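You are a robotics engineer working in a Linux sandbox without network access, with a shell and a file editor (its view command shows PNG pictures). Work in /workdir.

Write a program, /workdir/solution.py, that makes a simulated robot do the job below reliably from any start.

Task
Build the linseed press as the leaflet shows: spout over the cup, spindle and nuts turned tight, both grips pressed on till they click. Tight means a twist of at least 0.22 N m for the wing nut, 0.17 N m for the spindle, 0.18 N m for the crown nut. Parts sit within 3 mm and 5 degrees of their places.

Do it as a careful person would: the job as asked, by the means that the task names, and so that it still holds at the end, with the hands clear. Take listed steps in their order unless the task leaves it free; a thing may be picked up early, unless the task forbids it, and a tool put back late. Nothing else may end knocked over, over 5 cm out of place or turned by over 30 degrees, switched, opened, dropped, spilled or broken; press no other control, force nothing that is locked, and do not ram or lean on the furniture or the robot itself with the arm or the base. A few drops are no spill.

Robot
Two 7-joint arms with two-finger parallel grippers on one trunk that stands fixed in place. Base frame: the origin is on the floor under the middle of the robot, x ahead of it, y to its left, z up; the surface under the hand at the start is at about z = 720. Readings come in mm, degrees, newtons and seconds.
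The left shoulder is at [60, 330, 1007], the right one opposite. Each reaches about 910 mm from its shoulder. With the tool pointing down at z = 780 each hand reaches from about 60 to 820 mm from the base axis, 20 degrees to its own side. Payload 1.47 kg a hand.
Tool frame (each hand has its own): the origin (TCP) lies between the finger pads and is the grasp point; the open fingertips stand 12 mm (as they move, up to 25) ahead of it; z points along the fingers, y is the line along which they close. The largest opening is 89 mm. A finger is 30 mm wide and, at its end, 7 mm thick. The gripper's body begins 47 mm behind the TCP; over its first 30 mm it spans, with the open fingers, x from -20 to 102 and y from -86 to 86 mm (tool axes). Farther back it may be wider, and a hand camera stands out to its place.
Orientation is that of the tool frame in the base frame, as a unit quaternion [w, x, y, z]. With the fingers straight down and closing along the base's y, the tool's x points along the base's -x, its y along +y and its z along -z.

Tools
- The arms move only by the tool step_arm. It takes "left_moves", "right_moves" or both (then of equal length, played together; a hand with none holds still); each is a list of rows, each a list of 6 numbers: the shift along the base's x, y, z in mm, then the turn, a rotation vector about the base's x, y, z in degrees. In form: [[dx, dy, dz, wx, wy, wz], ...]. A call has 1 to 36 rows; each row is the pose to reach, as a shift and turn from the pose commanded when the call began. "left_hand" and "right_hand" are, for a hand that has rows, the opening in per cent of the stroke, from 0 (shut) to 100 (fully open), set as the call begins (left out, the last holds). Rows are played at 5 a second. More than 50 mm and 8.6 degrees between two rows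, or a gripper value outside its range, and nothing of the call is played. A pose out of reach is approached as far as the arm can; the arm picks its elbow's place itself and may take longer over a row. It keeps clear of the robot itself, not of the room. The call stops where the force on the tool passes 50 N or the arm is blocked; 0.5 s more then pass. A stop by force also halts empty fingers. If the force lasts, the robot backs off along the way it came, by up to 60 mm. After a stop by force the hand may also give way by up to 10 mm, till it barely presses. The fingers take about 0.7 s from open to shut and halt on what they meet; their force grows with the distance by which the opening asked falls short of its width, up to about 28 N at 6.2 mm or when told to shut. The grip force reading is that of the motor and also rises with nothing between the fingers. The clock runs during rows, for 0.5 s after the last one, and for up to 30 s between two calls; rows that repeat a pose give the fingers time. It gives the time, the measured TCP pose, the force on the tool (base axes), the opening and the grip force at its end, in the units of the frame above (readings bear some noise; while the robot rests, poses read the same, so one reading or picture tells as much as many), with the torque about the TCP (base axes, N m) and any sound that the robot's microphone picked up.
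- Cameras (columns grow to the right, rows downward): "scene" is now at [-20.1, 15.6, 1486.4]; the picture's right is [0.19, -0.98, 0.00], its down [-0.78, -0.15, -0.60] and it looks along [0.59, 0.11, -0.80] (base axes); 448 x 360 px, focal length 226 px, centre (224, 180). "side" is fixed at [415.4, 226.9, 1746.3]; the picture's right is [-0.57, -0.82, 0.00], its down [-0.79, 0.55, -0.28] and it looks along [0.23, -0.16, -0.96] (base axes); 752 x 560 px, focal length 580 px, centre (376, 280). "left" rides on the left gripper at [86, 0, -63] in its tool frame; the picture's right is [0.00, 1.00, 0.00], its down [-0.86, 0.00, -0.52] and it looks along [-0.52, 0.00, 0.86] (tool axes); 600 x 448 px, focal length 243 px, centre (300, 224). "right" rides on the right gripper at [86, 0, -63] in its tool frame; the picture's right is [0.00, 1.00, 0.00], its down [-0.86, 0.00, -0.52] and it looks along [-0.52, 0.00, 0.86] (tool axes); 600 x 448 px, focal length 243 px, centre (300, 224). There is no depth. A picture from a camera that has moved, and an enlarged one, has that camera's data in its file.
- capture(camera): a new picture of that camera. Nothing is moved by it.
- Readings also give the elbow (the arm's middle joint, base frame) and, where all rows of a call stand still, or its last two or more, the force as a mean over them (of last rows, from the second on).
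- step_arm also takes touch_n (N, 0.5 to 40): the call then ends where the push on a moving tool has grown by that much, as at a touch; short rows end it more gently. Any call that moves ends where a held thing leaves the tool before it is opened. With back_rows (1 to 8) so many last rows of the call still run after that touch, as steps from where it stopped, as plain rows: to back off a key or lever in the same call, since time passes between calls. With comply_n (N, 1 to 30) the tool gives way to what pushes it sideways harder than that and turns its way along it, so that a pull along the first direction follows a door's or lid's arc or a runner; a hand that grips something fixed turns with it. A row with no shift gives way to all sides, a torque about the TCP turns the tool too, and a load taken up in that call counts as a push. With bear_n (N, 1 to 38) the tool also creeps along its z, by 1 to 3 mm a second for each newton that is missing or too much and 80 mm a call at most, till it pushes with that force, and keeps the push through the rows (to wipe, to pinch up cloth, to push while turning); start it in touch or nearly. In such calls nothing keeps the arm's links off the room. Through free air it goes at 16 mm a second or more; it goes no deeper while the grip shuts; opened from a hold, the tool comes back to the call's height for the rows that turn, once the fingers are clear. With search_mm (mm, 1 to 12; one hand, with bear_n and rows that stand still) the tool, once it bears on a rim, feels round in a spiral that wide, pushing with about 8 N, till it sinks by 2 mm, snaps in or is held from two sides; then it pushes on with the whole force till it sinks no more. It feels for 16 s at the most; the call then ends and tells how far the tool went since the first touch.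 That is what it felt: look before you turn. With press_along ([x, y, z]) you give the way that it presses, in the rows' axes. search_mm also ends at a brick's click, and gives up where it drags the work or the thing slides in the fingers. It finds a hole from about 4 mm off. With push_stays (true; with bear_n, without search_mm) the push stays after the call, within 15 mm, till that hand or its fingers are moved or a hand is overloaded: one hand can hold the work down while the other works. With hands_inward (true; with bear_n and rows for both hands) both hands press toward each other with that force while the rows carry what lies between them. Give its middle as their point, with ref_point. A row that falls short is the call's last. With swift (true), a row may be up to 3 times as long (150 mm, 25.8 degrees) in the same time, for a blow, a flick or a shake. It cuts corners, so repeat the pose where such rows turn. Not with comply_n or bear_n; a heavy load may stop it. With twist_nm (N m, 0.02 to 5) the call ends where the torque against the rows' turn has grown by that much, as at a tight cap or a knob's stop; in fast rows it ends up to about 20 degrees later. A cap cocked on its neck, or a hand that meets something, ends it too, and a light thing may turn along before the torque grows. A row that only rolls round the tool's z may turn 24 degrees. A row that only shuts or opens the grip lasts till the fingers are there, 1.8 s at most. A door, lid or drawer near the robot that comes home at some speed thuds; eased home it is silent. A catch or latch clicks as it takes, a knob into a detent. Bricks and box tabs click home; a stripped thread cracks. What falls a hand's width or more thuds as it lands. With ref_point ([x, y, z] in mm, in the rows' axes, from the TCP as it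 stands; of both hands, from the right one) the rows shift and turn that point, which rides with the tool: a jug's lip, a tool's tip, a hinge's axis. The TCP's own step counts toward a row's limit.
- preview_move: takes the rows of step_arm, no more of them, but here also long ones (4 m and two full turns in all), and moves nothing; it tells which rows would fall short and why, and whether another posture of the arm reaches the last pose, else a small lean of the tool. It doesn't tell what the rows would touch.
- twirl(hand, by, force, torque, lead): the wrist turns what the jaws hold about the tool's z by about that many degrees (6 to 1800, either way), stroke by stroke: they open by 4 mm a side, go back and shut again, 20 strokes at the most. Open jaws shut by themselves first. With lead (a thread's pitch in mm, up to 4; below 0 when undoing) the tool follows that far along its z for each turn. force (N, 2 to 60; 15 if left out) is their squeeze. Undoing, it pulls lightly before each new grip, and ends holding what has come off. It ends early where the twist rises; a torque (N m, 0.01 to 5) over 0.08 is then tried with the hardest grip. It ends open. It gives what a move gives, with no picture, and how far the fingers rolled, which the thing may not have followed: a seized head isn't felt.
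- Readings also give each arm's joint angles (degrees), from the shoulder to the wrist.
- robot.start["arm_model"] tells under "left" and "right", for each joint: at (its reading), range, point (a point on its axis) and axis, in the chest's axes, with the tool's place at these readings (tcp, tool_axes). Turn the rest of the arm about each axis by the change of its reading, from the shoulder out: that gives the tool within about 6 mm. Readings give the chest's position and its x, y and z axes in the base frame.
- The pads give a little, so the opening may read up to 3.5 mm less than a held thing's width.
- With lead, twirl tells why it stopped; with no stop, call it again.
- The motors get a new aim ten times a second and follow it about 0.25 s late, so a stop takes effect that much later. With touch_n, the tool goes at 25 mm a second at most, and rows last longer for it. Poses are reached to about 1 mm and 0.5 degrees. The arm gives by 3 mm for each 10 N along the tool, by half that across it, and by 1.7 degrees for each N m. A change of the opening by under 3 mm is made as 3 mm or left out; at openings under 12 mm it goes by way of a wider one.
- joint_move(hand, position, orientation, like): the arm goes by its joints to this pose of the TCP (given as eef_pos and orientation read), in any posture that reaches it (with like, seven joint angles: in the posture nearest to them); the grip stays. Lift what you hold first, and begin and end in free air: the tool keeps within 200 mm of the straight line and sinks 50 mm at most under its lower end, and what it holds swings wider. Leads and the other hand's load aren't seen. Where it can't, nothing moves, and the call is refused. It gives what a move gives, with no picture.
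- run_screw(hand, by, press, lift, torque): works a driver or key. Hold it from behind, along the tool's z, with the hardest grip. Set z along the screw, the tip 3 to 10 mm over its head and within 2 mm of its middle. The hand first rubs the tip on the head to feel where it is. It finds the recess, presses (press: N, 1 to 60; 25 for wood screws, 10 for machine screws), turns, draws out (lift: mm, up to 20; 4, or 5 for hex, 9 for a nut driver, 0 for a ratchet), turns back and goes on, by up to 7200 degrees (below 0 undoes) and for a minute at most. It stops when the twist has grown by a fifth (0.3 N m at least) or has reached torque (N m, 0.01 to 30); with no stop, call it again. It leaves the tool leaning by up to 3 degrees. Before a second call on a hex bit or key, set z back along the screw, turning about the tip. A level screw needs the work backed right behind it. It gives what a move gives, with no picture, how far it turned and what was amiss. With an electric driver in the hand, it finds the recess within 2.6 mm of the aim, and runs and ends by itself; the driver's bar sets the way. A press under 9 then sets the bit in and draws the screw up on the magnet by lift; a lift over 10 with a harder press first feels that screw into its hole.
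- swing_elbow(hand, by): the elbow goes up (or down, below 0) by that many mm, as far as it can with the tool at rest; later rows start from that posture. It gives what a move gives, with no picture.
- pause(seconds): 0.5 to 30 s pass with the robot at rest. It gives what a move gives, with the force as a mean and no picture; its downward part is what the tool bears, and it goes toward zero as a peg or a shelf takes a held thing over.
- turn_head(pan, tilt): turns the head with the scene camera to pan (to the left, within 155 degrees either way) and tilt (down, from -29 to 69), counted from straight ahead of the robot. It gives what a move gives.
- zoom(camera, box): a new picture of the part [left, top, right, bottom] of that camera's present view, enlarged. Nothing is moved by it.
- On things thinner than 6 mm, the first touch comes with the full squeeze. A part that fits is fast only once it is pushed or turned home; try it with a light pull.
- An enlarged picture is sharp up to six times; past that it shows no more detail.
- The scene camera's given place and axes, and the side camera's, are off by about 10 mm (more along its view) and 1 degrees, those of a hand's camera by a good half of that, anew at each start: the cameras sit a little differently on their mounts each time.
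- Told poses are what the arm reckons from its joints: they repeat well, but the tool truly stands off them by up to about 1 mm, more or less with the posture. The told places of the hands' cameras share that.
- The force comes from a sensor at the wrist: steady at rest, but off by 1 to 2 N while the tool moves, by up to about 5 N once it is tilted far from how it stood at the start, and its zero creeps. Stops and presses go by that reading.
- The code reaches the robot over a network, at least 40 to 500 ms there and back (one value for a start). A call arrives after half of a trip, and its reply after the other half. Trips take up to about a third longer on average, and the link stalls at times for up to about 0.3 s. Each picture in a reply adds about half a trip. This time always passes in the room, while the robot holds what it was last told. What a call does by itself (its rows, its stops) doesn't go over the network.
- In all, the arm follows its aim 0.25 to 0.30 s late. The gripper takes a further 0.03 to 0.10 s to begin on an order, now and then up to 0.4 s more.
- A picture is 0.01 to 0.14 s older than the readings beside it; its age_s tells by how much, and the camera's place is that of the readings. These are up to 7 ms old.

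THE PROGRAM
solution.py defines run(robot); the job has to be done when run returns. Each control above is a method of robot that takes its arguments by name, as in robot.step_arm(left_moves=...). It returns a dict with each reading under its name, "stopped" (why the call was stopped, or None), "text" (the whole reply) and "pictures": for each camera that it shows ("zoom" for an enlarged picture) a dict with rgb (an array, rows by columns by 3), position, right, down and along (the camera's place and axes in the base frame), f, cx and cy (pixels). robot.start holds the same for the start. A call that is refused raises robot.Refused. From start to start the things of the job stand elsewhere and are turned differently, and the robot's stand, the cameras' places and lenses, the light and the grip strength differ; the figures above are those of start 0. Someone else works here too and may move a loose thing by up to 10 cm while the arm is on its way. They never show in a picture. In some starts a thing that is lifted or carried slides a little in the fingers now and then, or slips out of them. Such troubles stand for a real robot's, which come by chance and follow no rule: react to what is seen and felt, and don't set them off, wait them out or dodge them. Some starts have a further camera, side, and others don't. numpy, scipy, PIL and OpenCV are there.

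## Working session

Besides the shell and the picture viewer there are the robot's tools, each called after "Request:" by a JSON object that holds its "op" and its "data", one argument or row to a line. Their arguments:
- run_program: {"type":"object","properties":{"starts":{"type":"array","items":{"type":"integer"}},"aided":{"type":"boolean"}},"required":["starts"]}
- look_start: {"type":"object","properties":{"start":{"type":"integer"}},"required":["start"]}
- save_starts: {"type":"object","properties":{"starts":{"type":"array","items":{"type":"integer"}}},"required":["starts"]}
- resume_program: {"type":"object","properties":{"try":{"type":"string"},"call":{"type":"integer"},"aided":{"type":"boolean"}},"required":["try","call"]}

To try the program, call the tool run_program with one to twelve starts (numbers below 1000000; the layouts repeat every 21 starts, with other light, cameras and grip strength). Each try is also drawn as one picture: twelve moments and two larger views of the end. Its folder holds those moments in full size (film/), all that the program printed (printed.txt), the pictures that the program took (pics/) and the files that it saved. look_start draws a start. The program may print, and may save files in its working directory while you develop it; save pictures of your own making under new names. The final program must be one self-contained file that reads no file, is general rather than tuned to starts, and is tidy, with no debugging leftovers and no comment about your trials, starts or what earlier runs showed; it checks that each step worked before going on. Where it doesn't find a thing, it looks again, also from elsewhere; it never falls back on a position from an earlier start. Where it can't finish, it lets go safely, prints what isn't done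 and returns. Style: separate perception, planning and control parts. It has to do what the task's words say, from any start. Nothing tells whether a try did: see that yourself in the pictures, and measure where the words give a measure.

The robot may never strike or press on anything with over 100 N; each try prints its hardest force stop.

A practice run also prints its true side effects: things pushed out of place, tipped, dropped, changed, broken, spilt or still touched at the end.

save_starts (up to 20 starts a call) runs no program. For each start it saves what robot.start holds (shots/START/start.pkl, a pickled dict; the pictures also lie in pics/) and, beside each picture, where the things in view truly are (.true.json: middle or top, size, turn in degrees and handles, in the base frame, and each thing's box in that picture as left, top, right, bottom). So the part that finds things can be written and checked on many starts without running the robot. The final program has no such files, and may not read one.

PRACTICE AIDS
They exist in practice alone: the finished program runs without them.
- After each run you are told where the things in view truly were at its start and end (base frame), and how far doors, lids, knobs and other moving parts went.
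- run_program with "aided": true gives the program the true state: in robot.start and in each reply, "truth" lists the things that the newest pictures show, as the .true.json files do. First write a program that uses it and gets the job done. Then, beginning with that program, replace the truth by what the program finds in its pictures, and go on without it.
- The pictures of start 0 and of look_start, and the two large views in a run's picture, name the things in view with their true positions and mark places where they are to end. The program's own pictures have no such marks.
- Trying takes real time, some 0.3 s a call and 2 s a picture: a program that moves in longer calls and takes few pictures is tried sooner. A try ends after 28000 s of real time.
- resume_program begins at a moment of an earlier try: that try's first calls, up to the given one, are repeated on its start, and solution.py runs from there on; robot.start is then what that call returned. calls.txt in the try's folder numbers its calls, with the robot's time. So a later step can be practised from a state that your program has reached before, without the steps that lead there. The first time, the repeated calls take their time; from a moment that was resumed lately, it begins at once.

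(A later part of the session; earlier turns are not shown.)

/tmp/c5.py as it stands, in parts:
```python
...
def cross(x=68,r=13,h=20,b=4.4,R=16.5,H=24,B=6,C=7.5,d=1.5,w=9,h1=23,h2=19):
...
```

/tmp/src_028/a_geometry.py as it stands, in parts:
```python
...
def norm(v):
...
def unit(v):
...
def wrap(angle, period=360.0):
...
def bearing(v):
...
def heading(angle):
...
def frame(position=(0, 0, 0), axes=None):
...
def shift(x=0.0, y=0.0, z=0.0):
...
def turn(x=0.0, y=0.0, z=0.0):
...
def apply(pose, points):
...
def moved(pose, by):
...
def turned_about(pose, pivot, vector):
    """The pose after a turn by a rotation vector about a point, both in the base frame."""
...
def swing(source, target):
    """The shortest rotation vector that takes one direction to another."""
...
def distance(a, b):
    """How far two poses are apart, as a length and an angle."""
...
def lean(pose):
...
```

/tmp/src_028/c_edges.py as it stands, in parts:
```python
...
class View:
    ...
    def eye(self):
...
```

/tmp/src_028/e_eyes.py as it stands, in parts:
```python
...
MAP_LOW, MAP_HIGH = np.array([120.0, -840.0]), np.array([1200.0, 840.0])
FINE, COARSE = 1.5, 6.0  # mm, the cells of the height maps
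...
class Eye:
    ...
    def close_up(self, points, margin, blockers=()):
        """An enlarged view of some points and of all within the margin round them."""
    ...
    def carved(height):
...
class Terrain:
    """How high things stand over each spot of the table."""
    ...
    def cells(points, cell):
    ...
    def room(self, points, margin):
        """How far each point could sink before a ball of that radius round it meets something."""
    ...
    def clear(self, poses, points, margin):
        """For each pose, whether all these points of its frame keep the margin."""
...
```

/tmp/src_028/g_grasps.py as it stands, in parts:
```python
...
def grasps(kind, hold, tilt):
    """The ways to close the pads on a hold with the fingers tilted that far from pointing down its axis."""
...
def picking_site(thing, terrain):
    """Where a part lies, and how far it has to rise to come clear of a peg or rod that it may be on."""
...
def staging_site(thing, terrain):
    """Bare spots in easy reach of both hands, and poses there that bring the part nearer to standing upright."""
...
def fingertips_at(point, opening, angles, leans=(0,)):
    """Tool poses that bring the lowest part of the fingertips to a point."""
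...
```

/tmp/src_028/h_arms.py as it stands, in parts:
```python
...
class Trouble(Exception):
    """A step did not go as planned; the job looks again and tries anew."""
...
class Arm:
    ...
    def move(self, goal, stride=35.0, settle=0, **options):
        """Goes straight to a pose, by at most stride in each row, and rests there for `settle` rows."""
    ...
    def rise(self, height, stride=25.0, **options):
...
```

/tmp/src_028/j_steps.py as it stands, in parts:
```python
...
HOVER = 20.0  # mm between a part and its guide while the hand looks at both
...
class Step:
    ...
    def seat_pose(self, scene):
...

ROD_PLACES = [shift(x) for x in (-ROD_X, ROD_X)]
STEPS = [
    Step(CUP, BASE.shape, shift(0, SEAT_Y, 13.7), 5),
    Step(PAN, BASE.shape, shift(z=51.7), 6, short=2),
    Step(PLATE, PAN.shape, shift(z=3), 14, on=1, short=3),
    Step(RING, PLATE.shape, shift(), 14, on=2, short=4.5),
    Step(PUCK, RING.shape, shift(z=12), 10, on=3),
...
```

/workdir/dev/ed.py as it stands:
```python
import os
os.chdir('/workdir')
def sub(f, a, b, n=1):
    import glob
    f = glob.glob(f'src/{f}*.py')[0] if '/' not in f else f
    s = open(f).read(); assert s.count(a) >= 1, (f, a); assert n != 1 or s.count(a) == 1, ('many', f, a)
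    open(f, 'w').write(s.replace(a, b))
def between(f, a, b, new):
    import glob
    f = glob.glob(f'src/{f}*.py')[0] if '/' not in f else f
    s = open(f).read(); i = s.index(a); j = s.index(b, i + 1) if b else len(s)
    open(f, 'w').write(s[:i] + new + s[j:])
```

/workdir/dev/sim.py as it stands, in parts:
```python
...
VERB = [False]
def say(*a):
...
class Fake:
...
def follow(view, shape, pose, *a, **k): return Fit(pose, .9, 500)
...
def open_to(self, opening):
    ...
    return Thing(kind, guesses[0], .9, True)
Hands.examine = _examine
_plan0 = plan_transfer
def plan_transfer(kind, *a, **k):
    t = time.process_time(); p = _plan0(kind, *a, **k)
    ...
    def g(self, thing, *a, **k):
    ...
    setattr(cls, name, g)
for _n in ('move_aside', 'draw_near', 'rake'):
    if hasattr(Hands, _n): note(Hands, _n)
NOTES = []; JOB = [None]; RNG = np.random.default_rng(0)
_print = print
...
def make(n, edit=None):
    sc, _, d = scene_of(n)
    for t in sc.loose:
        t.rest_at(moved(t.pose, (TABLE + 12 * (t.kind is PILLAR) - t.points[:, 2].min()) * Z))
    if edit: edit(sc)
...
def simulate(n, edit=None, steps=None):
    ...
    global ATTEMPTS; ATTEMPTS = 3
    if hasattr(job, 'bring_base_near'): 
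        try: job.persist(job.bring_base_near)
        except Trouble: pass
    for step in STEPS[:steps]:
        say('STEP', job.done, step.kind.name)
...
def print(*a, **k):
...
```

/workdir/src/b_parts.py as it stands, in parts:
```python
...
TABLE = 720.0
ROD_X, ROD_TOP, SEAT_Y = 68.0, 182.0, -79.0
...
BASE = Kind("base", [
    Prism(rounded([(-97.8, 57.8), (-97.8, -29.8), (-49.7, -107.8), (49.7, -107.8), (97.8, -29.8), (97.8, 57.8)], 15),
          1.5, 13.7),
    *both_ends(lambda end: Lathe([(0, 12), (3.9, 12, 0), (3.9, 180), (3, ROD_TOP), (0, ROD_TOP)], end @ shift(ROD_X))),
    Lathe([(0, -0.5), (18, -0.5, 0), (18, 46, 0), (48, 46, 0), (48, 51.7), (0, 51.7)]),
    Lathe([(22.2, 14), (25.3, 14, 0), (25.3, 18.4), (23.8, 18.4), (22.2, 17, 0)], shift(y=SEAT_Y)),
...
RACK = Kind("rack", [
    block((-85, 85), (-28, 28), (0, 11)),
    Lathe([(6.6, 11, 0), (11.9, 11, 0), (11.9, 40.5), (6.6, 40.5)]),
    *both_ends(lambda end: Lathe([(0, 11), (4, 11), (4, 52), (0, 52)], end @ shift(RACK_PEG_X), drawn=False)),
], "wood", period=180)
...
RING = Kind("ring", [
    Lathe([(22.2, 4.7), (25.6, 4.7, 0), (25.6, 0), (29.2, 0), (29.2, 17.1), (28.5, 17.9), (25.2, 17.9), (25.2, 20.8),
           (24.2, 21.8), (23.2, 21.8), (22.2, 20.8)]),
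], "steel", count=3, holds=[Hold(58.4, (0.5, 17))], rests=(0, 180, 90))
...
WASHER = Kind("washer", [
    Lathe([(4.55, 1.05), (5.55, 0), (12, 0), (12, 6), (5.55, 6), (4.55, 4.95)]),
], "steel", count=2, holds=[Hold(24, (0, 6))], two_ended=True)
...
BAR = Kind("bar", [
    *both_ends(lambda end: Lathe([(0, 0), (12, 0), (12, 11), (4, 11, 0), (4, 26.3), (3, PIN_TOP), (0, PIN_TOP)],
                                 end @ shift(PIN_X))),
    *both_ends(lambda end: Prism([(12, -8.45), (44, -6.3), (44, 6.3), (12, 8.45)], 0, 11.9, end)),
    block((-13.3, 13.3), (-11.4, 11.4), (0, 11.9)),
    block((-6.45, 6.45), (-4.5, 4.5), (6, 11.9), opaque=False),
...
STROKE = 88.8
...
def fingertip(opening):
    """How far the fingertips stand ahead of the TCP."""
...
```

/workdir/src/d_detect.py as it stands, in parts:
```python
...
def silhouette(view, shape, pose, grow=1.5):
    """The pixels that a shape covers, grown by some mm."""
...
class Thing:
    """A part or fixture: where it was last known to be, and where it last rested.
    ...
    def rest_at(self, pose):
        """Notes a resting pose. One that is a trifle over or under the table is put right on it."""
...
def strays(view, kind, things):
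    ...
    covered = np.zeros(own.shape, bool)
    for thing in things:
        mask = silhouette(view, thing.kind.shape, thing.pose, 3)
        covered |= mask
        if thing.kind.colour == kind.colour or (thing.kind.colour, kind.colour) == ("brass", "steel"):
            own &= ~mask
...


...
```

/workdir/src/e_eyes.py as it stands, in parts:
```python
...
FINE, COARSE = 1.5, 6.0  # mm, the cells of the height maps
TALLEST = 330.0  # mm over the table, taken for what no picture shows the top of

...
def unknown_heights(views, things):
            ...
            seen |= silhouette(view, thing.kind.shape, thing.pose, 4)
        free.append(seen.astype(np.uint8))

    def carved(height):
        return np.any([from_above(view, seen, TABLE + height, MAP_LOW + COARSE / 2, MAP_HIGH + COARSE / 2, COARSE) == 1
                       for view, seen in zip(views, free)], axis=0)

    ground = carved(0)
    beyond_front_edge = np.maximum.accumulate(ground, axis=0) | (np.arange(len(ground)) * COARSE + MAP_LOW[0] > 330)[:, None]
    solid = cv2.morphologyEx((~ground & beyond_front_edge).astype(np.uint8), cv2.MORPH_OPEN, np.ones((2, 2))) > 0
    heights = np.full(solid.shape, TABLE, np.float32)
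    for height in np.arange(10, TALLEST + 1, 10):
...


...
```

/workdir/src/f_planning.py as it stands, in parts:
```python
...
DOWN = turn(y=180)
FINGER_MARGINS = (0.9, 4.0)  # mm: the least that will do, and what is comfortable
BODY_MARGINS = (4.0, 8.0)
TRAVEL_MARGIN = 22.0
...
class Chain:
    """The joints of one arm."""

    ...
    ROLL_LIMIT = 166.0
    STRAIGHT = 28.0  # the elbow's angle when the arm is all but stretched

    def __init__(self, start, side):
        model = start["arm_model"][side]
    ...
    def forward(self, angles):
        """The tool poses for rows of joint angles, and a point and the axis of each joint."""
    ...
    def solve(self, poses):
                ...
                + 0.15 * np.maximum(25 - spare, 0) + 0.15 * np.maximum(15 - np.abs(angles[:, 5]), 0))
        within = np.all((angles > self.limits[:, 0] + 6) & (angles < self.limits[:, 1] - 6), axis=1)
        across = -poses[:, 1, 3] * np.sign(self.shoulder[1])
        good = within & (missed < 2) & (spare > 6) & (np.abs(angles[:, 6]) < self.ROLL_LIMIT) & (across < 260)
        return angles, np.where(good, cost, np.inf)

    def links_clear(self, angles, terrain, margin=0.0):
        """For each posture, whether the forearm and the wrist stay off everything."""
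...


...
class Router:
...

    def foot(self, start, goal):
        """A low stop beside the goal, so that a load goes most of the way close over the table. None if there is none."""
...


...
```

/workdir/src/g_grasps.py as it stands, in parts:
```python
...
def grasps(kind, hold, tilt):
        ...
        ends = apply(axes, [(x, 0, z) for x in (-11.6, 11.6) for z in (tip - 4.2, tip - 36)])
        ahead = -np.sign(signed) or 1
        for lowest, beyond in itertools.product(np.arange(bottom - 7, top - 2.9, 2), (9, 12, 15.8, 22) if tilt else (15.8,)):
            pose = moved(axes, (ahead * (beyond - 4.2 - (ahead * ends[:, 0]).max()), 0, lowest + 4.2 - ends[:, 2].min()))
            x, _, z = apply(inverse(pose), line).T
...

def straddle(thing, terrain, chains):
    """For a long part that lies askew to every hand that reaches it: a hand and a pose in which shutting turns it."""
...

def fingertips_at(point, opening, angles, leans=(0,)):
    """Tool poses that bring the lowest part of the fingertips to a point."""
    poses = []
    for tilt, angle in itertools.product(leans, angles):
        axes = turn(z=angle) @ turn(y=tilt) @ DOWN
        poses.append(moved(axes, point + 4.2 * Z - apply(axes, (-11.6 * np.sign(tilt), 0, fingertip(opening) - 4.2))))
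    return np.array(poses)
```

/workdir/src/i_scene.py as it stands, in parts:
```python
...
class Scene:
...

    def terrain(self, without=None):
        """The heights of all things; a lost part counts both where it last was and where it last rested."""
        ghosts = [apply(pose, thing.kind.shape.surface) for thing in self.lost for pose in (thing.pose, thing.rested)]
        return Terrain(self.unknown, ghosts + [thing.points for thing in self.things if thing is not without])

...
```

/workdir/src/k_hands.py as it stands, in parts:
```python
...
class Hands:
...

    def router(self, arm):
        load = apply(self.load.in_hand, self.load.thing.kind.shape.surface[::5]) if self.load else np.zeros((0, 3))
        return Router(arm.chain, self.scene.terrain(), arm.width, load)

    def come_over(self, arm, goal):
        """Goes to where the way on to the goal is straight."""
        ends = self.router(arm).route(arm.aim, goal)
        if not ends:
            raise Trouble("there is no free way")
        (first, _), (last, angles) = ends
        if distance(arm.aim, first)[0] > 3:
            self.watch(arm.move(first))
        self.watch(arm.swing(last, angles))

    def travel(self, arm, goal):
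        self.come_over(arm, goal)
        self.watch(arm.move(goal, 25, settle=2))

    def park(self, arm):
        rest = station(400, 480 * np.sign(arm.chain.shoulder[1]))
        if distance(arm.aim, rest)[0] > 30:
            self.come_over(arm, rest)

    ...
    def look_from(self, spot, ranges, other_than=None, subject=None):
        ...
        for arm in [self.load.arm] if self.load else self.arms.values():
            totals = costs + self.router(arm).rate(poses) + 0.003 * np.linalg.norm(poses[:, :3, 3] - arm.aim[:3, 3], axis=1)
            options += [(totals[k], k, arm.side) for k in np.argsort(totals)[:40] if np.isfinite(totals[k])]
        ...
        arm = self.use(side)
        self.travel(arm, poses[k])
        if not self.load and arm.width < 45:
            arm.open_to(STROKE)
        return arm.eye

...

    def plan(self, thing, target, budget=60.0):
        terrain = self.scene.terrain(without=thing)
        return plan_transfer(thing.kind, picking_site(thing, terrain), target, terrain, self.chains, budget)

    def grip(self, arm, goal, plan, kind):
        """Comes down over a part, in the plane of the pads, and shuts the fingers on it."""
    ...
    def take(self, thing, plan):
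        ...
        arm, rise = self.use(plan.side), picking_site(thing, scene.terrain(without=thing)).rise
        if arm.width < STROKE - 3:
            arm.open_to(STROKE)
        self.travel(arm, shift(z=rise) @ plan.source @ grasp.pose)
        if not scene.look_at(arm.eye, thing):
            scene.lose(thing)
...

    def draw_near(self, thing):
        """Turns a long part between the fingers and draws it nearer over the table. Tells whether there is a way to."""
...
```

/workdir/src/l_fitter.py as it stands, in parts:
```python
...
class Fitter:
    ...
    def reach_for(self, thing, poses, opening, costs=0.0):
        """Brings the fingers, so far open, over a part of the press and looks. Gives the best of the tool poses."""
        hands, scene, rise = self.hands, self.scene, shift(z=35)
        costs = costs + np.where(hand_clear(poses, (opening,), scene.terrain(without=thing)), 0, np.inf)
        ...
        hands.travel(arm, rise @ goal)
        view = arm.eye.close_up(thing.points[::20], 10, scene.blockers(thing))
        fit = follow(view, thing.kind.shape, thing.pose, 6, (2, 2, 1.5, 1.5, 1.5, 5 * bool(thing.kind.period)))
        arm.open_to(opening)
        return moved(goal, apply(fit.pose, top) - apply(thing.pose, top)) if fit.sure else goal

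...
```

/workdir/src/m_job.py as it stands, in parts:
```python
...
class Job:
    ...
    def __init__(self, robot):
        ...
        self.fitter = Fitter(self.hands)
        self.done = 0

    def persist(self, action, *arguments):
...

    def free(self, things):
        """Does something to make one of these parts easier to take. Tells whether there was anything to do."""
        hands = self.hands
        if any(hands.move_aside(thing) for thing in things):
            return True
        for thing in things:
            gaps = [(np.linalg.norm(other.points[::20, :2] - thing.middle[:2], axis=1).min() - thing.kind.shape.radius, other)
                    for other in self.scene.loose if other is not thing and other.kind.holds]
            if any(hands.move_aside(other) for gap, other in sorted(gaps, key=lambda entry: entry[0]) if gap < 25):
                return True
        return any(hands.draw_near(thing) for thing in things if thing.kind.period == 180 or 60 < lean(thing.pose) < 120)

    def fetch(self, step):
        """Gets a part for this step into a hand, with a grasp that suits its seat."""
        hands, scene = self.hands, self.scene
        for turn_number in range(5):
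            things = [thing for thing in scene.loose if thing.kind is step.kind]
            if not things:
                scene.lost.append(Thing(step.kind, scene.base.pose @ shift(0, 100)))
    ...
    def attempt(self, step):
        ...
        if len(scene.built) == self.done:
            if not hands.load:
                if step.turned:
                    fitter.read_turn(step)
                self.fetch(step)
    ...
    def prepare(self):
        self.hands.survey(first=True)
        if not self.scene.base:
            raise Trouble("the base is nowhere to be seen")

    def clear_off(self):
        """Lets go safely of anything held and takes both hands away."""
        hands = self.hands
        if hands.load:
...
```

View /tmp/m.png

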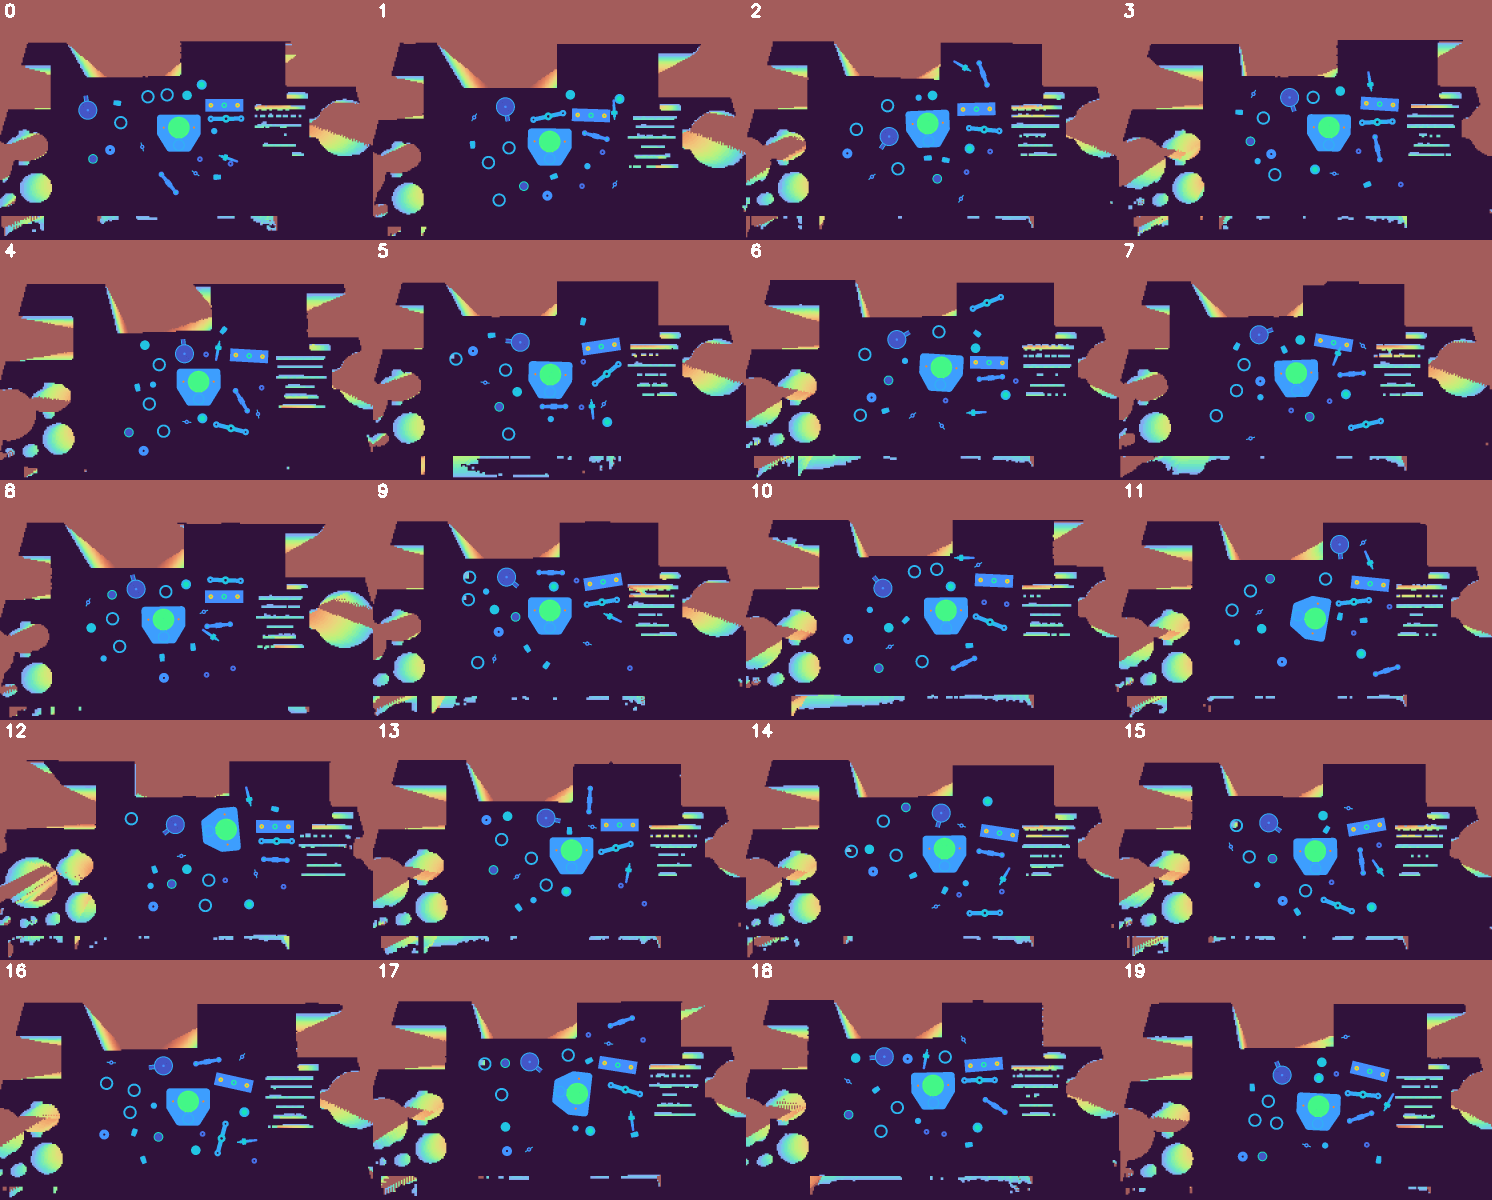

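```bash
cd /workdir; cat > /tmp/e5.py <<'EOF'
exec(open('/workdir/dev/ed.py').read())
sub('e_', '''        for thing in things:
            seen |= silhouette(view, thing.kind.shape, thing.pose, 4)
        free.append(seen.astype(np.uint8))
''', '''        free.append(seen.astype(np.uint8))
        for thing in things:
            pixels = cv2.findNonZero(silhouette(view, thing.kind.shape, thing.pose, 4).astype(np.uint8))
            if pixels is not None:
                cv2.fillConvexPoly(free[-1], cv2.convexHull(pixels), 1)
''')
sub('e_', '''    ground = carved(0)
    beyond_front_edge = np.maximum.accumulate(ground, axis=0) | (np.arange(len(ground)) * COARSE + MAP_LOW[0] > 330)[:, None]
    solid = cv2.morphologyEx((~ground & beyond_front_edge).astype(np.uint8), cv2.MORPH_OPEN, np.ones((2, 2))) > 0
''', '''    solid = cv2.morphologyEx((~carved(0)).astype(np.uint8), cv2.MORPH_OPEN, np.ones((2, 2))) > 0
    solid[:int((FRONT_EDGE - MAP_LOW[0]) / COARSE)] = False
''')
sub('e_', "TALLEST = 330.0", "FRONT_EDGE = 246.0  # nearer the robot than this there is at most the table's rim\nTALLEST = 330.0")
sub('g_', "(9, 12, 15.8, 22) if tilt else (15.8,)):", "beyonds):")
sub('g_', "        ahead = -np.sign(signed) or 1\n", "        ahead = -np.sign(signed) or 1\n        beyonds = (9, 12, 15.8, 22, 3.7 + 23.2 * np.cos(np.radians(tilt))) if tilt else (15.8,)\n")
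sub('dev/sim.py', "    for t in sc.loose:\n", "    sc.unknown[:21] = TABLE\n    for t in sc.loose:\n        if t.kind is RING: sc.unknown[tuple(slice(c - 4, c + 5) for c in Terrain.cells(t.middle, COARSE))] = TABLE\n")
EOF
python3 /tmp/e5.py; cat > /tmp/t2.py <<'EOF'
exec(open('/workdir/dev/sim.py').read())
for tilt in (10,20,30,45,60,75):
    c=grasps(WASHER,WASHER.holds[0],tilt); f=hand_clouds(24)[0]
    print(tilt,[(round(float(apply(g.pose,f)[:,2].min()),2),round(g.cost,1)) for g in c if apply(g.pose,f)[:,2].min()>0])
VERB[0]=True
simulate(7,steps=2)
EOF
python3 /tmp/t2.py | cut -c1-220;  python3 dev/sim.py 9 v | grep -A8 "STEP 9" | cut -c1-200; python3 dev/sim.py 2 v | grep -A8 "STEP 17" | cut -c1-200
```

```text
10 [(1.08, np.float64(4.7)), (1.06, np.float64(4.7))]
20 [(1.13, np.float64(4.8)), (1.25, np.float64(4.8))]
30 [(1.14, np.float64(4.8)), (1.3, np.float64(4.8))]
45 [(1.0, np.float64(5.0)), (1.16, np.float64(5.0))]
60 []
75 []
    STEP 0 cup
    PLAN cup 0.2s ('left', 0.7, 'lean', 0, 0, 'tcp', [0.0, 0.0, 33.0], 'w', 42, 'from', [405.0, -18.0, 720.0], 'to', [522.0, 39.0, 734.0], 0)
    STEP 1 pan
    PLAN pan 1.6s ('left', 19.3, 'lean', 20, 20, 'tcp', [0.0, 9.0, 23.0], 'w', 84, 'from', [774.0, 210.0, 720.0], 'to', [601.0, 42.0, 772.0], 0)
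    TROUBLE there is no free way carry_over insert
    TROUBLE there is no free way carry_over insert
    TROUBLE there is no free way carry_over insert
7 5s ['T1:there is no free way', 'FAIL1:pan']
    STEP 9 pillar
    PLAN pillar 0.6s ('right', 2.9, 'lean', 0, 0, 'tcp', [0.0, 0.0, 131.0], 'w', 20, 'from', [751.0, -255.0, 732.0], 'to', [613.0, -24.0, 734.0], 0)
    TROUBLE there is no free way travel take
    PLAN pillar 0.6s ('right', 2.9, 'lean', 0, 0, 'tcp', [0.0, 0.0, 131.0], 'w', 20, 'from', [751.0, -255.0, 732.0], 'to', [613.0, -24.0, 734.0], 0)
    TROUBLE there is no free way travel take
    PLAN pillar 0.6s ('right', 2.9, 'lean', 0, 0, 'tcp', [0.0, 0.0, 131.0], 'w', 20, 'from', [751.0, -255.0, 732.0], 'to', [613.0, -24.0, 734.0], 0)
    TROUBLE there is no free way travel take
    STEP 10 crosshead
    PLAN crosshead 0.2s ('right', 2.3, 'lean', 0, 0, 'tcp', [0.0, 0.0, 30.0], 'w', 34, 'from', [650.0, -190.0, 720.0], 'to', [613.0, 44.0, 859.0], 0)
    STEP 17 crown nut
    PLAN crown nut 0.7s ('left', 12.8, 'lean', 30, 30, 'tcp', [1.0, 0.0, 29.0], 'w', 26.8, 'from', [760.0, 63.0, 720.0], 'to', [645.0, 22.0, 928.0], 0)
    TROUBLE there is no free way travel take
    PLAN crown nut 0.7s ('left', 12.8, 'lean', 30, 30, 'tcp', [1.0, 0.0, 29.0], 'w', 26.8, 'from', [760.0, 63.0, 720.0], 'to', [645.0, 22.0, 928.0], 0)
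    TROUBLE there is no free way travel take
    PLAN crown nut 0.7s ('left', 12.8, 'lean', 30, 30, 'tcp', [1.0, 0.0, 29.0], 'w', 26.8, 'from', [760.0, 63.0, 720.0], 'to', [645.0, 22.0, 928.0], 0)
    TROUBLE there is no free way travel take
    STEP 18 grip
    PLAN grip 0.3s ('right', 14.7, 'lean', 30, 60, 'tcp', [19.0, 0.0, 34.0], 'w', 23, 'from', [476.0, -75.0, 731.0], 'to', [640.0, 74.0, 927.0], 0)
```

```bash
cd /workdir; cat > /tmp/e6.py <<'EOF'
exec(open('/workdir/dev/ed.py').read())
sub('f_', '''    def foot(self, start, goal):''', '''    def is_free(self, first, last, ends):
        """Whether the joints can swing between two postures. The margin may be small near the two ends of a way."""
        angles = np.linspace(first, last, int(np.abs((last - first) * (1, 1, 0, 0.7, 0.5, 0.5, 0.2)).max() / 0.4) + 2)
        poses = self.chain.forward(angles)[0]
        away = np.min([np.linalg.norm(poses[:, :3, 3] - end[:3, 3], axis=1) for end in ends], axis=0)
        if not (self.chain.allows(last) and np.all(poses[:, 2, 2] < -0.15) and self.chain.links_clear(angles, self.terrain).all()):
            return False
        for margin, beyond in ((TRAVEL_MARGIN, 110), (14.0, 65), (BODY_MARGINS[1], 25), (BODY_MARGINS[0], 0)):
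            if not self.terrain.clear(poses[away > beyond], self.points, margin).all():
                return False
            poses, away = poses[away <= beyond], away[away <= beyond]
        return True

    def detour(self, start, goal):
        """Postures along a winding way, found by trying at random from both ends up to a tucked arm. None if there is none."""
        dice, halves = np.random.default_rng(0), []
        for root in self.chain.solve([start, goal])[0]:
            ways, tucked = [[root]], np.array([root[0], *Chain.TUCKED, root[6]])
            for _ in range(1500):
                way = ways[int(len(ways) * dice.random() ** 0.5)]
                posture = way[-1] + dice.random() * (dice.normal(size=7) * (4, 4, 0, 8, 10, 10, 20) + 0.15 * (tucked - way[-1]))
                if self.is_free(way[-1], posture, (start, goal)):
                    ways.append(way + [posture])
                    if self.is_free(posture, tucked, (start, goal)):
                        break
            else:
                return None
            halves.append(ways[-1] + [tucked])
        postures, way = halves[0][1:] + halves[1][::-1], halves[0][:1]
        while postures:
            free = [k for k, posture in enumerate(postures) if self.is_free(way[-1], posture, (start, goal))]
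            if not free:
                return None
            way.append(postures[free[-1]])
            postures = postures[free[-1] + 1:]
        return np.array(way[1:])

    def foot(self, start, goal):''')
sub('f_', "    STRAIGHT = 28.0  # the elbow's angle when the arm is all but stretched\n", "    STRAIGHT = 28.0  # the elbow's angle when the arm is all but stretched\n    TUCKED = (-5, 0, 95, 0, 90)  # the middle joints with the hand drawn in and high up\n")
sub('f_', '''        within = np.all((angles > self.limits[:, 0] + 6) & (angles < self.limits[:, 1] - 6), axis=1)
''', '')
sub('f_', "good = within & (missed < 2) & (spare > 6) & (np.abs(angles[:, 6]) < self.ROLL_LIMIT) & (across < 260)", "good = self.allows(angles) & (missed < 2) & (spare > 6) & (across < 260)")
sub('f_', '''    def links_clear(self''', '''    def allows(self, angles):
        within = np.all((angles > self.limits[:, 0] + 6) & (angles < self.limits[:, 1] - 6), axis=-1)
        return within & (angles[..., 3] >= self.STRAIGHT) & (np.abs(angles[..., 6]) < self.ROLL_LIMIT)

    def links_clear(self''')
between('k_', "    def come_over(self, arm, goal):", "    def travel(self", '''    def come_over(self, arm, goal):
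        """Goes to where the way on to the goal is straight."""
        router = self.router(arm)
        ends = router.route(arm.aim, goal)
        if ends:
            (first, _), (last, angles) = ends
            if distance(arm.aim, first)[0] > 3:
                self.watch(arm.move(first))
            return self.watch(arm.swing(last, angles))
        first, last = router.top_of(arm.aim), router.top_of(goal)
        postures = router.detour(first, last)
        if postures is None:
            raise Trouble("there is no free way")
        self.watch(arm.move(first))
        for pose, angles in zip([*arm.chain.forward(postures)[0][:-1], last], postures):
            self.watch(arm.swing(pose, angles))

''')
sub('f_', '''    def is_free(self, first''', '''    def top_of(self, pose):
        """The pose raised till it is roomy, or as far as the arm reaches."""
        poses = np.array([shift(z=rise) @ pose for rise in range(0, 250, 10)])
        angles, costs = self.chain.solve(poses)
        onward = np.isfinite(costs[1:]) & ~self.roomy(poses, angles)[:-1]
        return poses[np.argmin(np.append(onward, False))]

    def is_free(self, first''')
sub('dev/sim.py', "NOTES = []; JOB", '''_det = Router.detour
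def detour(self, start, goal):
    t = time.process_time(); r = _det(self, start, goal); NOTES.append(f'detour{JOB[0].done}:{None if r is None else len(r)}/{time.process_time()-t:.1f}s')
    say('DETOUR', start[:3, 3].round(), goal[:3, 3].round(), None if r is None else self.chain.forward(r)[0][:, :3, 3].round().tolist()); return r
Router.detour = detour
NOTES = []; JOB''')
EOF
python3 /tmp/e6.py; cat > /tmp/t2.py <<'EOF'
exec(open('/workdir/dev/sim.py').read())
job=make(0)
for c in job.hands.chains.values(): p=c.forward(np.array([[0,*Chain.TUCKED,0.]]))[0][0]; print(p[:3,3],p[:3,2])
VERB[0]=True
simulate(7,steps=2)
EOF
python3 /tmp/t2.py | cut -c1-220;  python3 dev/sim.py 9 v | grep -A4 "STEP 9\|^9" | cut -c1-300; python3 dev/sim.py 2 v | grep -A5 "STEP 17\|^2" | cut -c1-300
```

```text
[ 505.1   329.98 1134.03] [ 0.  0. -1.]
[ 505.4  -329.92 1134.06] [-0. -0. -1.]
    STEP 0 cup
    PLAN cup 0.2s ('left', 0.7, 'lean', 0, 0, 'tcp', [0.0, 0.0, 33.0], 'w', 42, 'from', [405.0, -18.0, 720.0], 'to', [522.0, 39.0, 734.0], 0)
    STEP 1 pan
    PLAN pan 1.6s ('left', 19.3, 'lean', 20, 20, 'tcp', [0.0, 9.0, 23.0], 'w', 84, 'from', [774.0, 210.0, 720.0], 'to', [601.0, 42.0, 772.0], 0)
    DETOUR [637. 190. 823.] [611.  42. 901.] [[496.0, 239.0, 1134.0], [611.0, 42.0, 901.0]]
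7 3s ['detour1:2/0.0s']
    STEP 9 pillar
    PLAN pillar 0.6s ('right', 2.9, 'lean', 0, 0, 'tcp', [0.0, 0.0, 131.0], 'w', 20, 'from', [751.0, -255.0, 732.0], 'to', [613.0, -24.0, 734.0], 0)
    DETOUR [609. 108. 901.] [ 751. -255.  933.] [[765.0, -276.0, 1137.0], [751.0, -255.0, 933.0]]
    STEP 10 crosshead
    PLAN crosshead 0.2s ('right', 2.3, 'lean', 0, 0, 'tcp', [0.0, 0.0, 30.0], 'w', 34, 'from', [650.0, -190.0, 720.0], 'to', [613.0, 44.0, 859.0], 0)
--
9 30s ['detour9:2/0.0s', 'move_aside16:bar']
    STEP 17 crown nut
    PLAN crown nut 0.7s ('left', 12.8, 'lean', 30, 30, 'tcp', [1.0, 0.0, 29.0], 'w', 26.8, 'from', [760.0, 63.0, 720.0], 'to', [645.0, 22.0, 928.0], 0)
    DETOUR [ 338.  480. 1084.] [760.  64. 854.] None
    TROUBLE there is no free way travel take
    PLAN crown nut 0.6s ('left', 12.8, 'lean', 30, 30, 'tcp', [1.0, 0.0, 29.0], 'w', 26.8, 'from', [760.0, 63.0, 720.0], 'to', [645.0, 22.0, 928.0], 0)
    DETOUR [ 338.  480. 1119.] [760.  64. 854.] None
--
2 41s ['move_aside15:spindle(no)', 'move_aside15:bar', 'draw_near15:spindle', 'T15:the spindle has to be sought', 'detour17:None/0.6s', 'T17:there is no free way', 'FAIL17:crown nut', '[760.0, 63.0]']
```

```bash
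cd /workdir; cat > /tmp/e7.py <<'EOF'
exec(open('/workdir/dev/ed.py').read())
sub('k_', '''    def router(self, arm):
''', '''    def router(self, arm, opening=None):
''')
sub('k_', "self.scene.terrain(), arm.width, load)", "self.scene.terrain(), arm.width if self.load or not opening else opening, load)")
between('k_', "    def travel(self", "    def park(self", '''    def travel(self, arm, goal, openings=()):
        """Goes to a pose. There the fingers get the first of the openings that they have ample room for, or the last."""
        terrain = self.scene.terrain()
        suited = [opening for opening in openings if hand_clear(goal[None], (opening,), terrain, 1)[0]] + list(openings[-1:])
        if suited and suited[0] < arm.width - 3:
            self.watch(arm.move(self.router(arm).top_of(arm.aim)))
            arm.open_to(suited[0])
        self.come_over(arm, goal)
        self.watch(arm.move(goal, 25, settle=2))
        if suited and suited[0] > arm.width + 3:
            arm.open_to(suited[0])

''')
sub('k_', "totals = costs + self.router(arm).rate(poses)", "totals = costs + self.router(arm, STROKE).rate(poses)")
sub('k_', '''        self.travel(arm, poses[k])
        if not self.load and arm.width < 45:
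            arm.open_to(STROKE)
''', '''        self.travel(arm, poses[k], () if self.load else (STROKE,))
''')
sub('k_', '''        if arm.width < STROKE - 3:
            arm.open_to(STROKE)
        self.travel(arm, shift(z=rise) @ plan.source @ grasp.pose)
''', '''        self.travel(arm, shift(z=rise) @ plan.source @ grasp.pose, (STROKE, plan.pick_opening))
''')
sub('i_', '''    def terrain(self, without=None):''', '''    def terrain(self, *without):''')
sub('i_', "if thing is not without])", "if thing not in without])")
sub('k_', "terrain(without=thing)", "terrain(thing)", 9)
sub('l_', "terrain(without=thing)", "terrain(thing)", 9)

# I, J: planning
between('g_', "def straddle(", None, '''def fingertips_at(point, opening, angles, leans=(0,)):
    """Tool poses that bring the lowest part of the fingertips to a point."""
    poses = []
    for tilt, angle in itertools.product(leans, angles):
        axes = turn(z=angle) @ turn(y=tilt) @ DOWN
        poses.append(moved(axes, point + 4.2 * Z - apply(axes, (-11.6 * np.sign(tilt), 0, fingertip(opening) - 4.2))))
    return np.array(poses)


def best_reach(poses, costs, opening, terrain, chains, ways=((0, 0, 40),)):
    """The side and the index of the cheapest pose that a hand can take, and can go on from by each of the ways.

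    None if there is no such pose.
    """
    options = []
    for side, chain in chains.items():
        totals = np.zeros(len(poses)) + (costs[side] if isinstance(costs, dict) else costs)
        for way in ((0, 0, 0), *ways):
            left = np.isfinite(totals)
            if left.any():
                ends = poses[left]
                ends[:, :3, 3] += np.broadcast_to(way, (len(poses), 3))[left]
                angles, strain = chain.solve(ends)
                clear = np.isfinite(strain) & chain.links_clear(angles, terrain)
                clear[clear] = hand_clear(ends[clear], (opening,), terrain)
                totals[left] += np.where(clear, strain, np.inf)
        options.append((totals.min(), side, int(totals.argmin())))
    return min(options)[1:] if np.isfinite(min(options)[0]) else None


# The hand comes down to pose at that opening, shuts if it grips, and goes by way over the table.
Haul = collections.namedtuple("Haul", "side pose opening grips way")


def free_run(thing, direction, terrain, longest=110):
    """The way that a thing can slide in a direction with some room all round it."""
    points = thing.points[::10] + 14 * Z
    free = [terrain.room(points + length * direction, 12).min() > 0 for length in range(20, longest + 1, 10)]
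    return 10 * (free + [False]).index(False) * direction


def straddle(thing, terrain, chains):
    """For a long part that lies askew to every hand that reaches it: a haul in which shutting turns it."""
    along = bearing(thing.pose[:3, 0 if thing.kind.period else 2])
    skews = np.arange(-55, 56, 5)
    poses = fingertips_at(np.append(thing.middle[:2], TABLE + 2.8), 20, along + np.append(skews, skews + 180), (20, 30, 40, 50, 55, 60))
    costs = np.resize(0.2 * np.abs(skews), len(poses)) + np.where(hand_clear(poses, (STROKE,), terrain(None)), 0, np.inf)
    found = best_reach(poses, costs, STROKE, terrain(thing), chains)
    if not found:
        return None
    side, pose = found[0], poses[found[1]]
    way = free_run(thing, -heading(bearing(thing.middle - chains[side].shoulder)), terrain(thing))
    while way.any() and not best_reach(pose[None], 0, 30, terrain(thing), {side: chains[side]}, (way / 2, way)):
        way = np.round(way - 10 * unit(way), 6)
    return Haul(side, pose, STROKE, True, way)


def rake(thing, terrain, chains):
    """A haul in which the fingertips, set down behind a part or inside it, draw it nearer."""
    opening, whole, others = 16, terrain(None), terrain(thing)
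    fingers, reach = hand_clouds(opening)[0], thing.kind.shape.radius + 20
    spots = thing.middle[:2] + np.mgrid[-reach:reach:6, -reach:reach:6].reshape(2, -1).T
    spots = np.column_stack([spots, whole.fine[Terrain.cells(spots, FINE)] + 2.5])
    spots = spots[spots[:, 2] < thing.points[:, 2].max() - 2]
    poses, ways, costs = [], [], []
    for chain, aside in itertools.product(chains.values(), (0, -25, 25)):
        outward = bearing(thing.middle - chain.shoulder)
        way = free_run(thing, -heading(outward + aside), others)
        for length, tip in itertools.product({norm(way), min(norm(way), 50)} if norm(way) > 25 else (),
                                             fingertips_at(np.zeros(3), opening, (outward + aside + 180,), (15, 30, 45, 58))):
            tries = np.tile(tip, (len(spots), 1, 1))
            tries[:, :3, 3] += spots
            tries = tries[whole.clear(tries, fingers, BODY_MARGINS[0] / 2)]
            tries = tries[~whole.clear(frame(8 * unit(way) + 2 * Z) @ tries, fingers, FINGER_MARGINS[0])]
            poses += list(tries)
            ways += [(length + 5) * unit(way)] * len(tries)
            costs += list(0.15 * np.abs(np.cross(tries[:, :3, 3] - thing.middle, unit(way))[:, 2]) - 0.1 * length + 0.04 * abs(aside))
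    poses, ways = np.array(poses), np.array(ways)
    found = len(poses) and best_reach(poses, np.where(hand_clear(poses, (opening,), whole), costs, np.inf), opening, others, chains,
                                      ((0, 0, 40), ways / 3, ways * 2 / 3, ways))
    return Haul(found[0], poses[found[1]], opening, False, ways[found[1]]) if found else None
''')
sub('g_', "terrain(None)", "terrain()", 9)
between('k_', "    def draw_near(self", None, '''    def haul(self, thing, plan):
        """Draws a thing over the table as planned. Where it ends has to be seen anew."""
        scene, arm, middle = self.scene, self.use(plan.side), thing.middle
        self.travel(arm, shift(z=40) @ plan.pose, (plan.opening,))
        if thing is scene.base or scene.look_at(arm.eye, thing):
            goal = moved(plan.pose, (thing.middle - middle) * (1, 1, 0))
            if not arm.move(goal, 5, settle=1, touch_n=5) or arm.pose[2, 3] < goal[2, 3] + 4:
                if plan.grips:
                    arm.open_to(0)
                arm.move(moved(arm.aim, plan.way + Z), 5, settle=1, touch_n=35 if thing is scene.base else 12)
                thing.rest_at(moved(thing.pose, (arm.pose - goal)[:3, 3] * (1, 1, 0)))
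                arm.move(moved(arm.aim, -4 * unit(plan.way) * (not plan.grips)), opening=arm.width + 20 * plan.grips, settle=3)
            arm.rise(45, 10)

    def draw_near(self, thing):
        """Turns or rakes a part that no hand can lift as it lies. Tells whether there is a way to."""
        lies_long = thing.kind.period == 180 or 60 < lean(thing.pose) < 120
        plan = lies_long and straddle(thing, self.scene.terrain, self.chains) or rake(thing, self.scene.terrain, self.chains)
        if plan:
            self.haul(thing, plan)
            self.scene.lose(thing)
        return bool(plan)
''')
between('l_', "        hands, scene, rise = self.hands, self.scene, shift(z=35)", "        view = arm.eye.close_up(thing.points[::20], 10, scene.blockers(thing))\n        fit = follow(view, thing.kind.shape, thing.pose, 6", '''        hands, scene, top = self.hands, self.scene, thing.kind.shape.high[2] * Z
        costs = {side: costs + 2 * (arm is not hands.arm) for side, arm in hands.arms.items()}
        found = best_reach(poses, costs, opening, scene.terrain(thing), hands.chains, ((0, 0, 35),))
        if not found:
            raise Trouble(f"no hand can get over the {thing.kind.name}")
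        arm, goal = hands.use(found[0]), poses[found[1]]
        hands.travel(arm, shift(z=35) @ goal, (opening,))
''')
sub('l_', "        arm.open_to(opening)\n        return moved(goal", "        return moved(goal")
sub('j_', '''ROD_PLACES = [''', '''ROD_PLACES = [''')
with open('src/j_steps.py', 'a') as f: f.write('''

def hemmed_in(scene, chains):
    """The loose parts that no hand could take when their turn comes, for the press will have grown in the way."""
    later, found = copy.copy(scene), []
    later.built = []
    for index, step in enumerate(STEPS):
        later.loose = [thing for thing in scene.loose if thing.kind in (RACK, *(other.kind for other in STEPS[index:]))]
        for thing in later.loose:
            if thing.kind is step.kind and thing not in found and norm((thing.middle - scene.base.middle)[:2]) < 260:
                terrain = later.terrain(*[other for other in later.loose if other.kind is not RACK])
                if not plan_transfer(thing.kind, picking_site(thing, terrain), staging_site(thing, terrain), terrain, chains, 40):
                    found.append(thing)
        later.built.append(Thing(step.kind, step.seat_pose(later)))
        if step.kind is BAR:
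            later.lost = [Thing(BAR, later.built[-1].pose @ turn(z=angle)) for angle in (45, 90, 135)]
    return found


def base_haul(scene, chains):
    """Where no hand could turn a nut on one of the rods: a haul that draws the base nearer by that rod. Else None."""
    base = scene.base
    rod = max((apply(base.pose @ place, (0, 0, 0)) for place in ROD_PLACES),
              key=lambda rod: min(norm((rod - chain.shoulder)[:2]) for chain in chains.values()))
    side = min(chains, key=lambda side: norm((rod - chains[side].shoulder)[:2]))
    inward, lengths = -heading(bearing(rod - chains[side].shoulder)), np.arange(0, 60, 2)
    uprights = np.vstack([fingertips_at(rod + length * inward + (ROD_TOP + HOVER) * Z, 20, (bearing(inward),)) for length in lengths])
    within = np.isfinite(chains[side].solve(uprights)[1])
    if within[0]:
        return None
    way = min(lengths[np.argmax(within) or -1] + 12, 50) * inward
    points = base.points
    terrain = Terrain(scene.unknown, [points[np.linalg.norm((points - rod)[:, :2], axis=1) > 6], *(thing.points for thing in scene.loose)])
    poses = fingertips_at(rod + 135 * Z, 8, bearing(inward) + np.arange(-30, 31, 15), (20, 30, 40))
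    poses[:, :3, 3] += 8 * unit(poses[:, :3, 2] * (1, 1, 0))
    found = best_reach(poses, 0, 30, terrain, {side: chains[side]}, ((0, 0, 40), way))
    return found and Haul(side, poses[found[1]], 30, True, way)
''')
between('m_', "    def free(self, things):", "    def fetch(self", '''    def free(self, things):
        """Does something to make one of these parts easier to take. Tells whether there was anything to do."""
        hands, scene = self.hands, self.scene
        if any(hands.move_aside(thing) for thing in things):
            return True
        for thing in things:
            others = sorted((other for other in scene.loose if other is not thing and other.kind.holds),
                            key=lambda other: norm(other.middle - thing.middle) - other.kind.shape.radius)
            if hands.staging_plan(thing, *others):
                needless = []
                for other in reversed(others[:6]):
                    rest = [some for some in others if some is not other and some not in needless]
                    needless += [other] * bool(hands.staging_plan(thing, *rest))
                if any(hands.move_aside(other) for other in others[:6] if other not in needless):
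                    return True
        return any(hands.draw_near(thing) for thing in things)

''')
between('k_', "    def plan(self, thing", "    def grip(self", '''    def plan(self, thing, target):
        terrain = self.scene.terrain(thing)
        return plan_transfer(thing.kind, picking_site(thing, terrain), target, terrain, self.chains)

    def staging_plan(self, thing, *without):
        """A way to lay a part where it is easier to take, were some other things not there."""
        terrain = self.scene.terrain(thing, *without)
        return plan_transfer(thing.kind, picking_site(thing, terrain), staging_site(thing, terrain), terrain, self.chains)

''')
sub('k_', "        plan = self.plan(thing, staging_site(thing, self.scene.terrain(thing)))\n", "        plan = self.staging_plan(thing)\n")
sub('m_', '''    def clear_off(self):''', '''    def draw_base_near(self):
        """Draws the base a little nearer if a rod stands out of reach, past no loose part."""
        hands, scene = self.hands, self.scene
        plan = base_haul(scene, hands.chains)
        if plan:
            swept = Terrain(scene.unknown, [scene.base.points + share * plan.way for share in (0.5, 1)])
            for thing in [thing for thing in scene.loose if swept.room(thing.points[::10] + 14 * Z, 12).min() < 0]:
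                if thing.kind.holds:
                    hands.move_aside(thing)
            hands.haul(scene.base, plan)
            hands.find_press()

    def make_room(self):
        """Moves the parts that the press would hem in, as far as they can be taken by now."""
        for thing in list(self.hemmed):
            if thing not in self.scene.loose or self.hands.move_aside(thing):
                self.hemmed.remove(thing)

    def clear_off(self):''')
sub('m_', "        self.done = 0\n", "        self.hemmed = []\n        self.done = 0\n")
sub('m_', '''            if not hands.load:
                if step.turned:''', '''            if not hands.load:
                self.make_room()
                if step.turned:''')
sub('m_', '''            if not self.scene.base:
                self.prepare()
''', '''            if not self.scene.base:
                self.prepare()
            if not self.done:
                self.draw_base_near()
                self.hemmed = hemmed_in(self.scene, self.hands.chains)
''')
between('dev/sim.py', "    if hasattr(job, 'bring_base_near')", "    for step in STEPS[:steps]:", '''    job.draw_base_near(); t1 = time.process_time(); job.hemmed = hemmed_in(job.scene, job.hands.chains)
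    NOTES.append(f'hemmed {time.process_time()-t1:.0f}s {[t_.kind.name for t_ in job.hemmed]}')
''')
sub('dev/sim.py', "Hands.examine = _examine\n", "Hands.examine = _examine\nHands.find_press = lambda self: None\n")
sub('dev/sim.py', "'draw_near', 'rake')", "'draw_near', 'haul')")
sub('dev/sim.py', "_det = Router.detour", '''_haul = Hands.haul
def haul(self, thing, plan):
    NOTES.append(f'{"grip" if plan.grips else "rake"} {plan.side} lean {180-lean(plan.pose):.0f} at {(plan.pose[:3, 3]-thing.middle).round().tolist()} way {plan.way.round().tolist()}'); _haul(self, thing, plan)
    if plan.grips and thing.kind is not BASE:
        along = bearing(thing.pose[:3, 0 if thing.kind.period else 2]); thing.rest_at(turned_about(thing.pose, thing.middle, wrap(bearing(plan.pose[:3, 1]) + 90 - along, 180) * Z))
Hands.haul = haul
_det = Router.detour''')
EOF
python3 /tmp/e7.py; cat > dev/simall <<'EOF'
#!/bin/bash
export OMP_NUM_THREADS=1 OPENBLAS_NUM_THREADS=1; cd /workdir
(timeout 570 python3 dev/sim.py $1 > /tmp/s1.txt 2>&1 &  timeout 570 python3 dev/sim.py $2 > /tmp/s2.txt 2>&1; wait); cut -c1-800 /tmp/s1.txt /tmp/s2.txt | sed "s/'//g" | tail -50
EOF
chmod +x dev/simall; dev/simall 0,2,6,7 11,12,13,17
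```

```text
0 53s [hemmed 20s [], move_aside7:piston(no), move_aside7:pillar]
2 44s [hemmed 14s [], move_aside15:spindle(no), grip right lean 50 at [-8.0, -2.0, 17.0] way [-49.0, -11.0, 0.0], haul15:spindle, draw_near15:spindle, T15:the spindle has to be sought, unreach15:[846.0, -147.0, 830.0], move_aside16:bar]
6 45s [hemmed 14s [], move_aside10:crosshead(no), draw_near10:crosshead(no), T10:there is no way to take the cr, FAIL10:crosshead, [917.0, -244.0]]
7 38s ["hemmed 16s [grip]", move_aside0:grip, detour1:2/0.0s, detour2:2/0.0s, move_aside15:spindle]
11 32s [hemmed 10s [], move_aside1:pan(no), rake right lean 30 at [-53.0, -35.0, 22.0] way [-30.0, 17.0, -0.0], haul1:pan, draw_near1:pan, T1:the pan has to be sought, move_aside14:wing nut(no), grip right lean 50 at [-8.0, 1.0, 19.0] way [-0.0, -0.0, -0.0], haul14:wing nut, draw_near14:wing nut, T14:the wing nut has to be sought, move_aside19:grip]
12 28s [grip right lean 30 at [78.0, -17.0, 72.0] way [-49.0, -11.0, -0.0], haul0:base, hemmed 8s [], move_aside19:grip]
13 28s ["hemmed 6s [grip]", move_aside0:grip, move_aside1:pan]
17 32s ["hemmed 9s [grip]", move_aside0:grip, move_aside16:bar]
```

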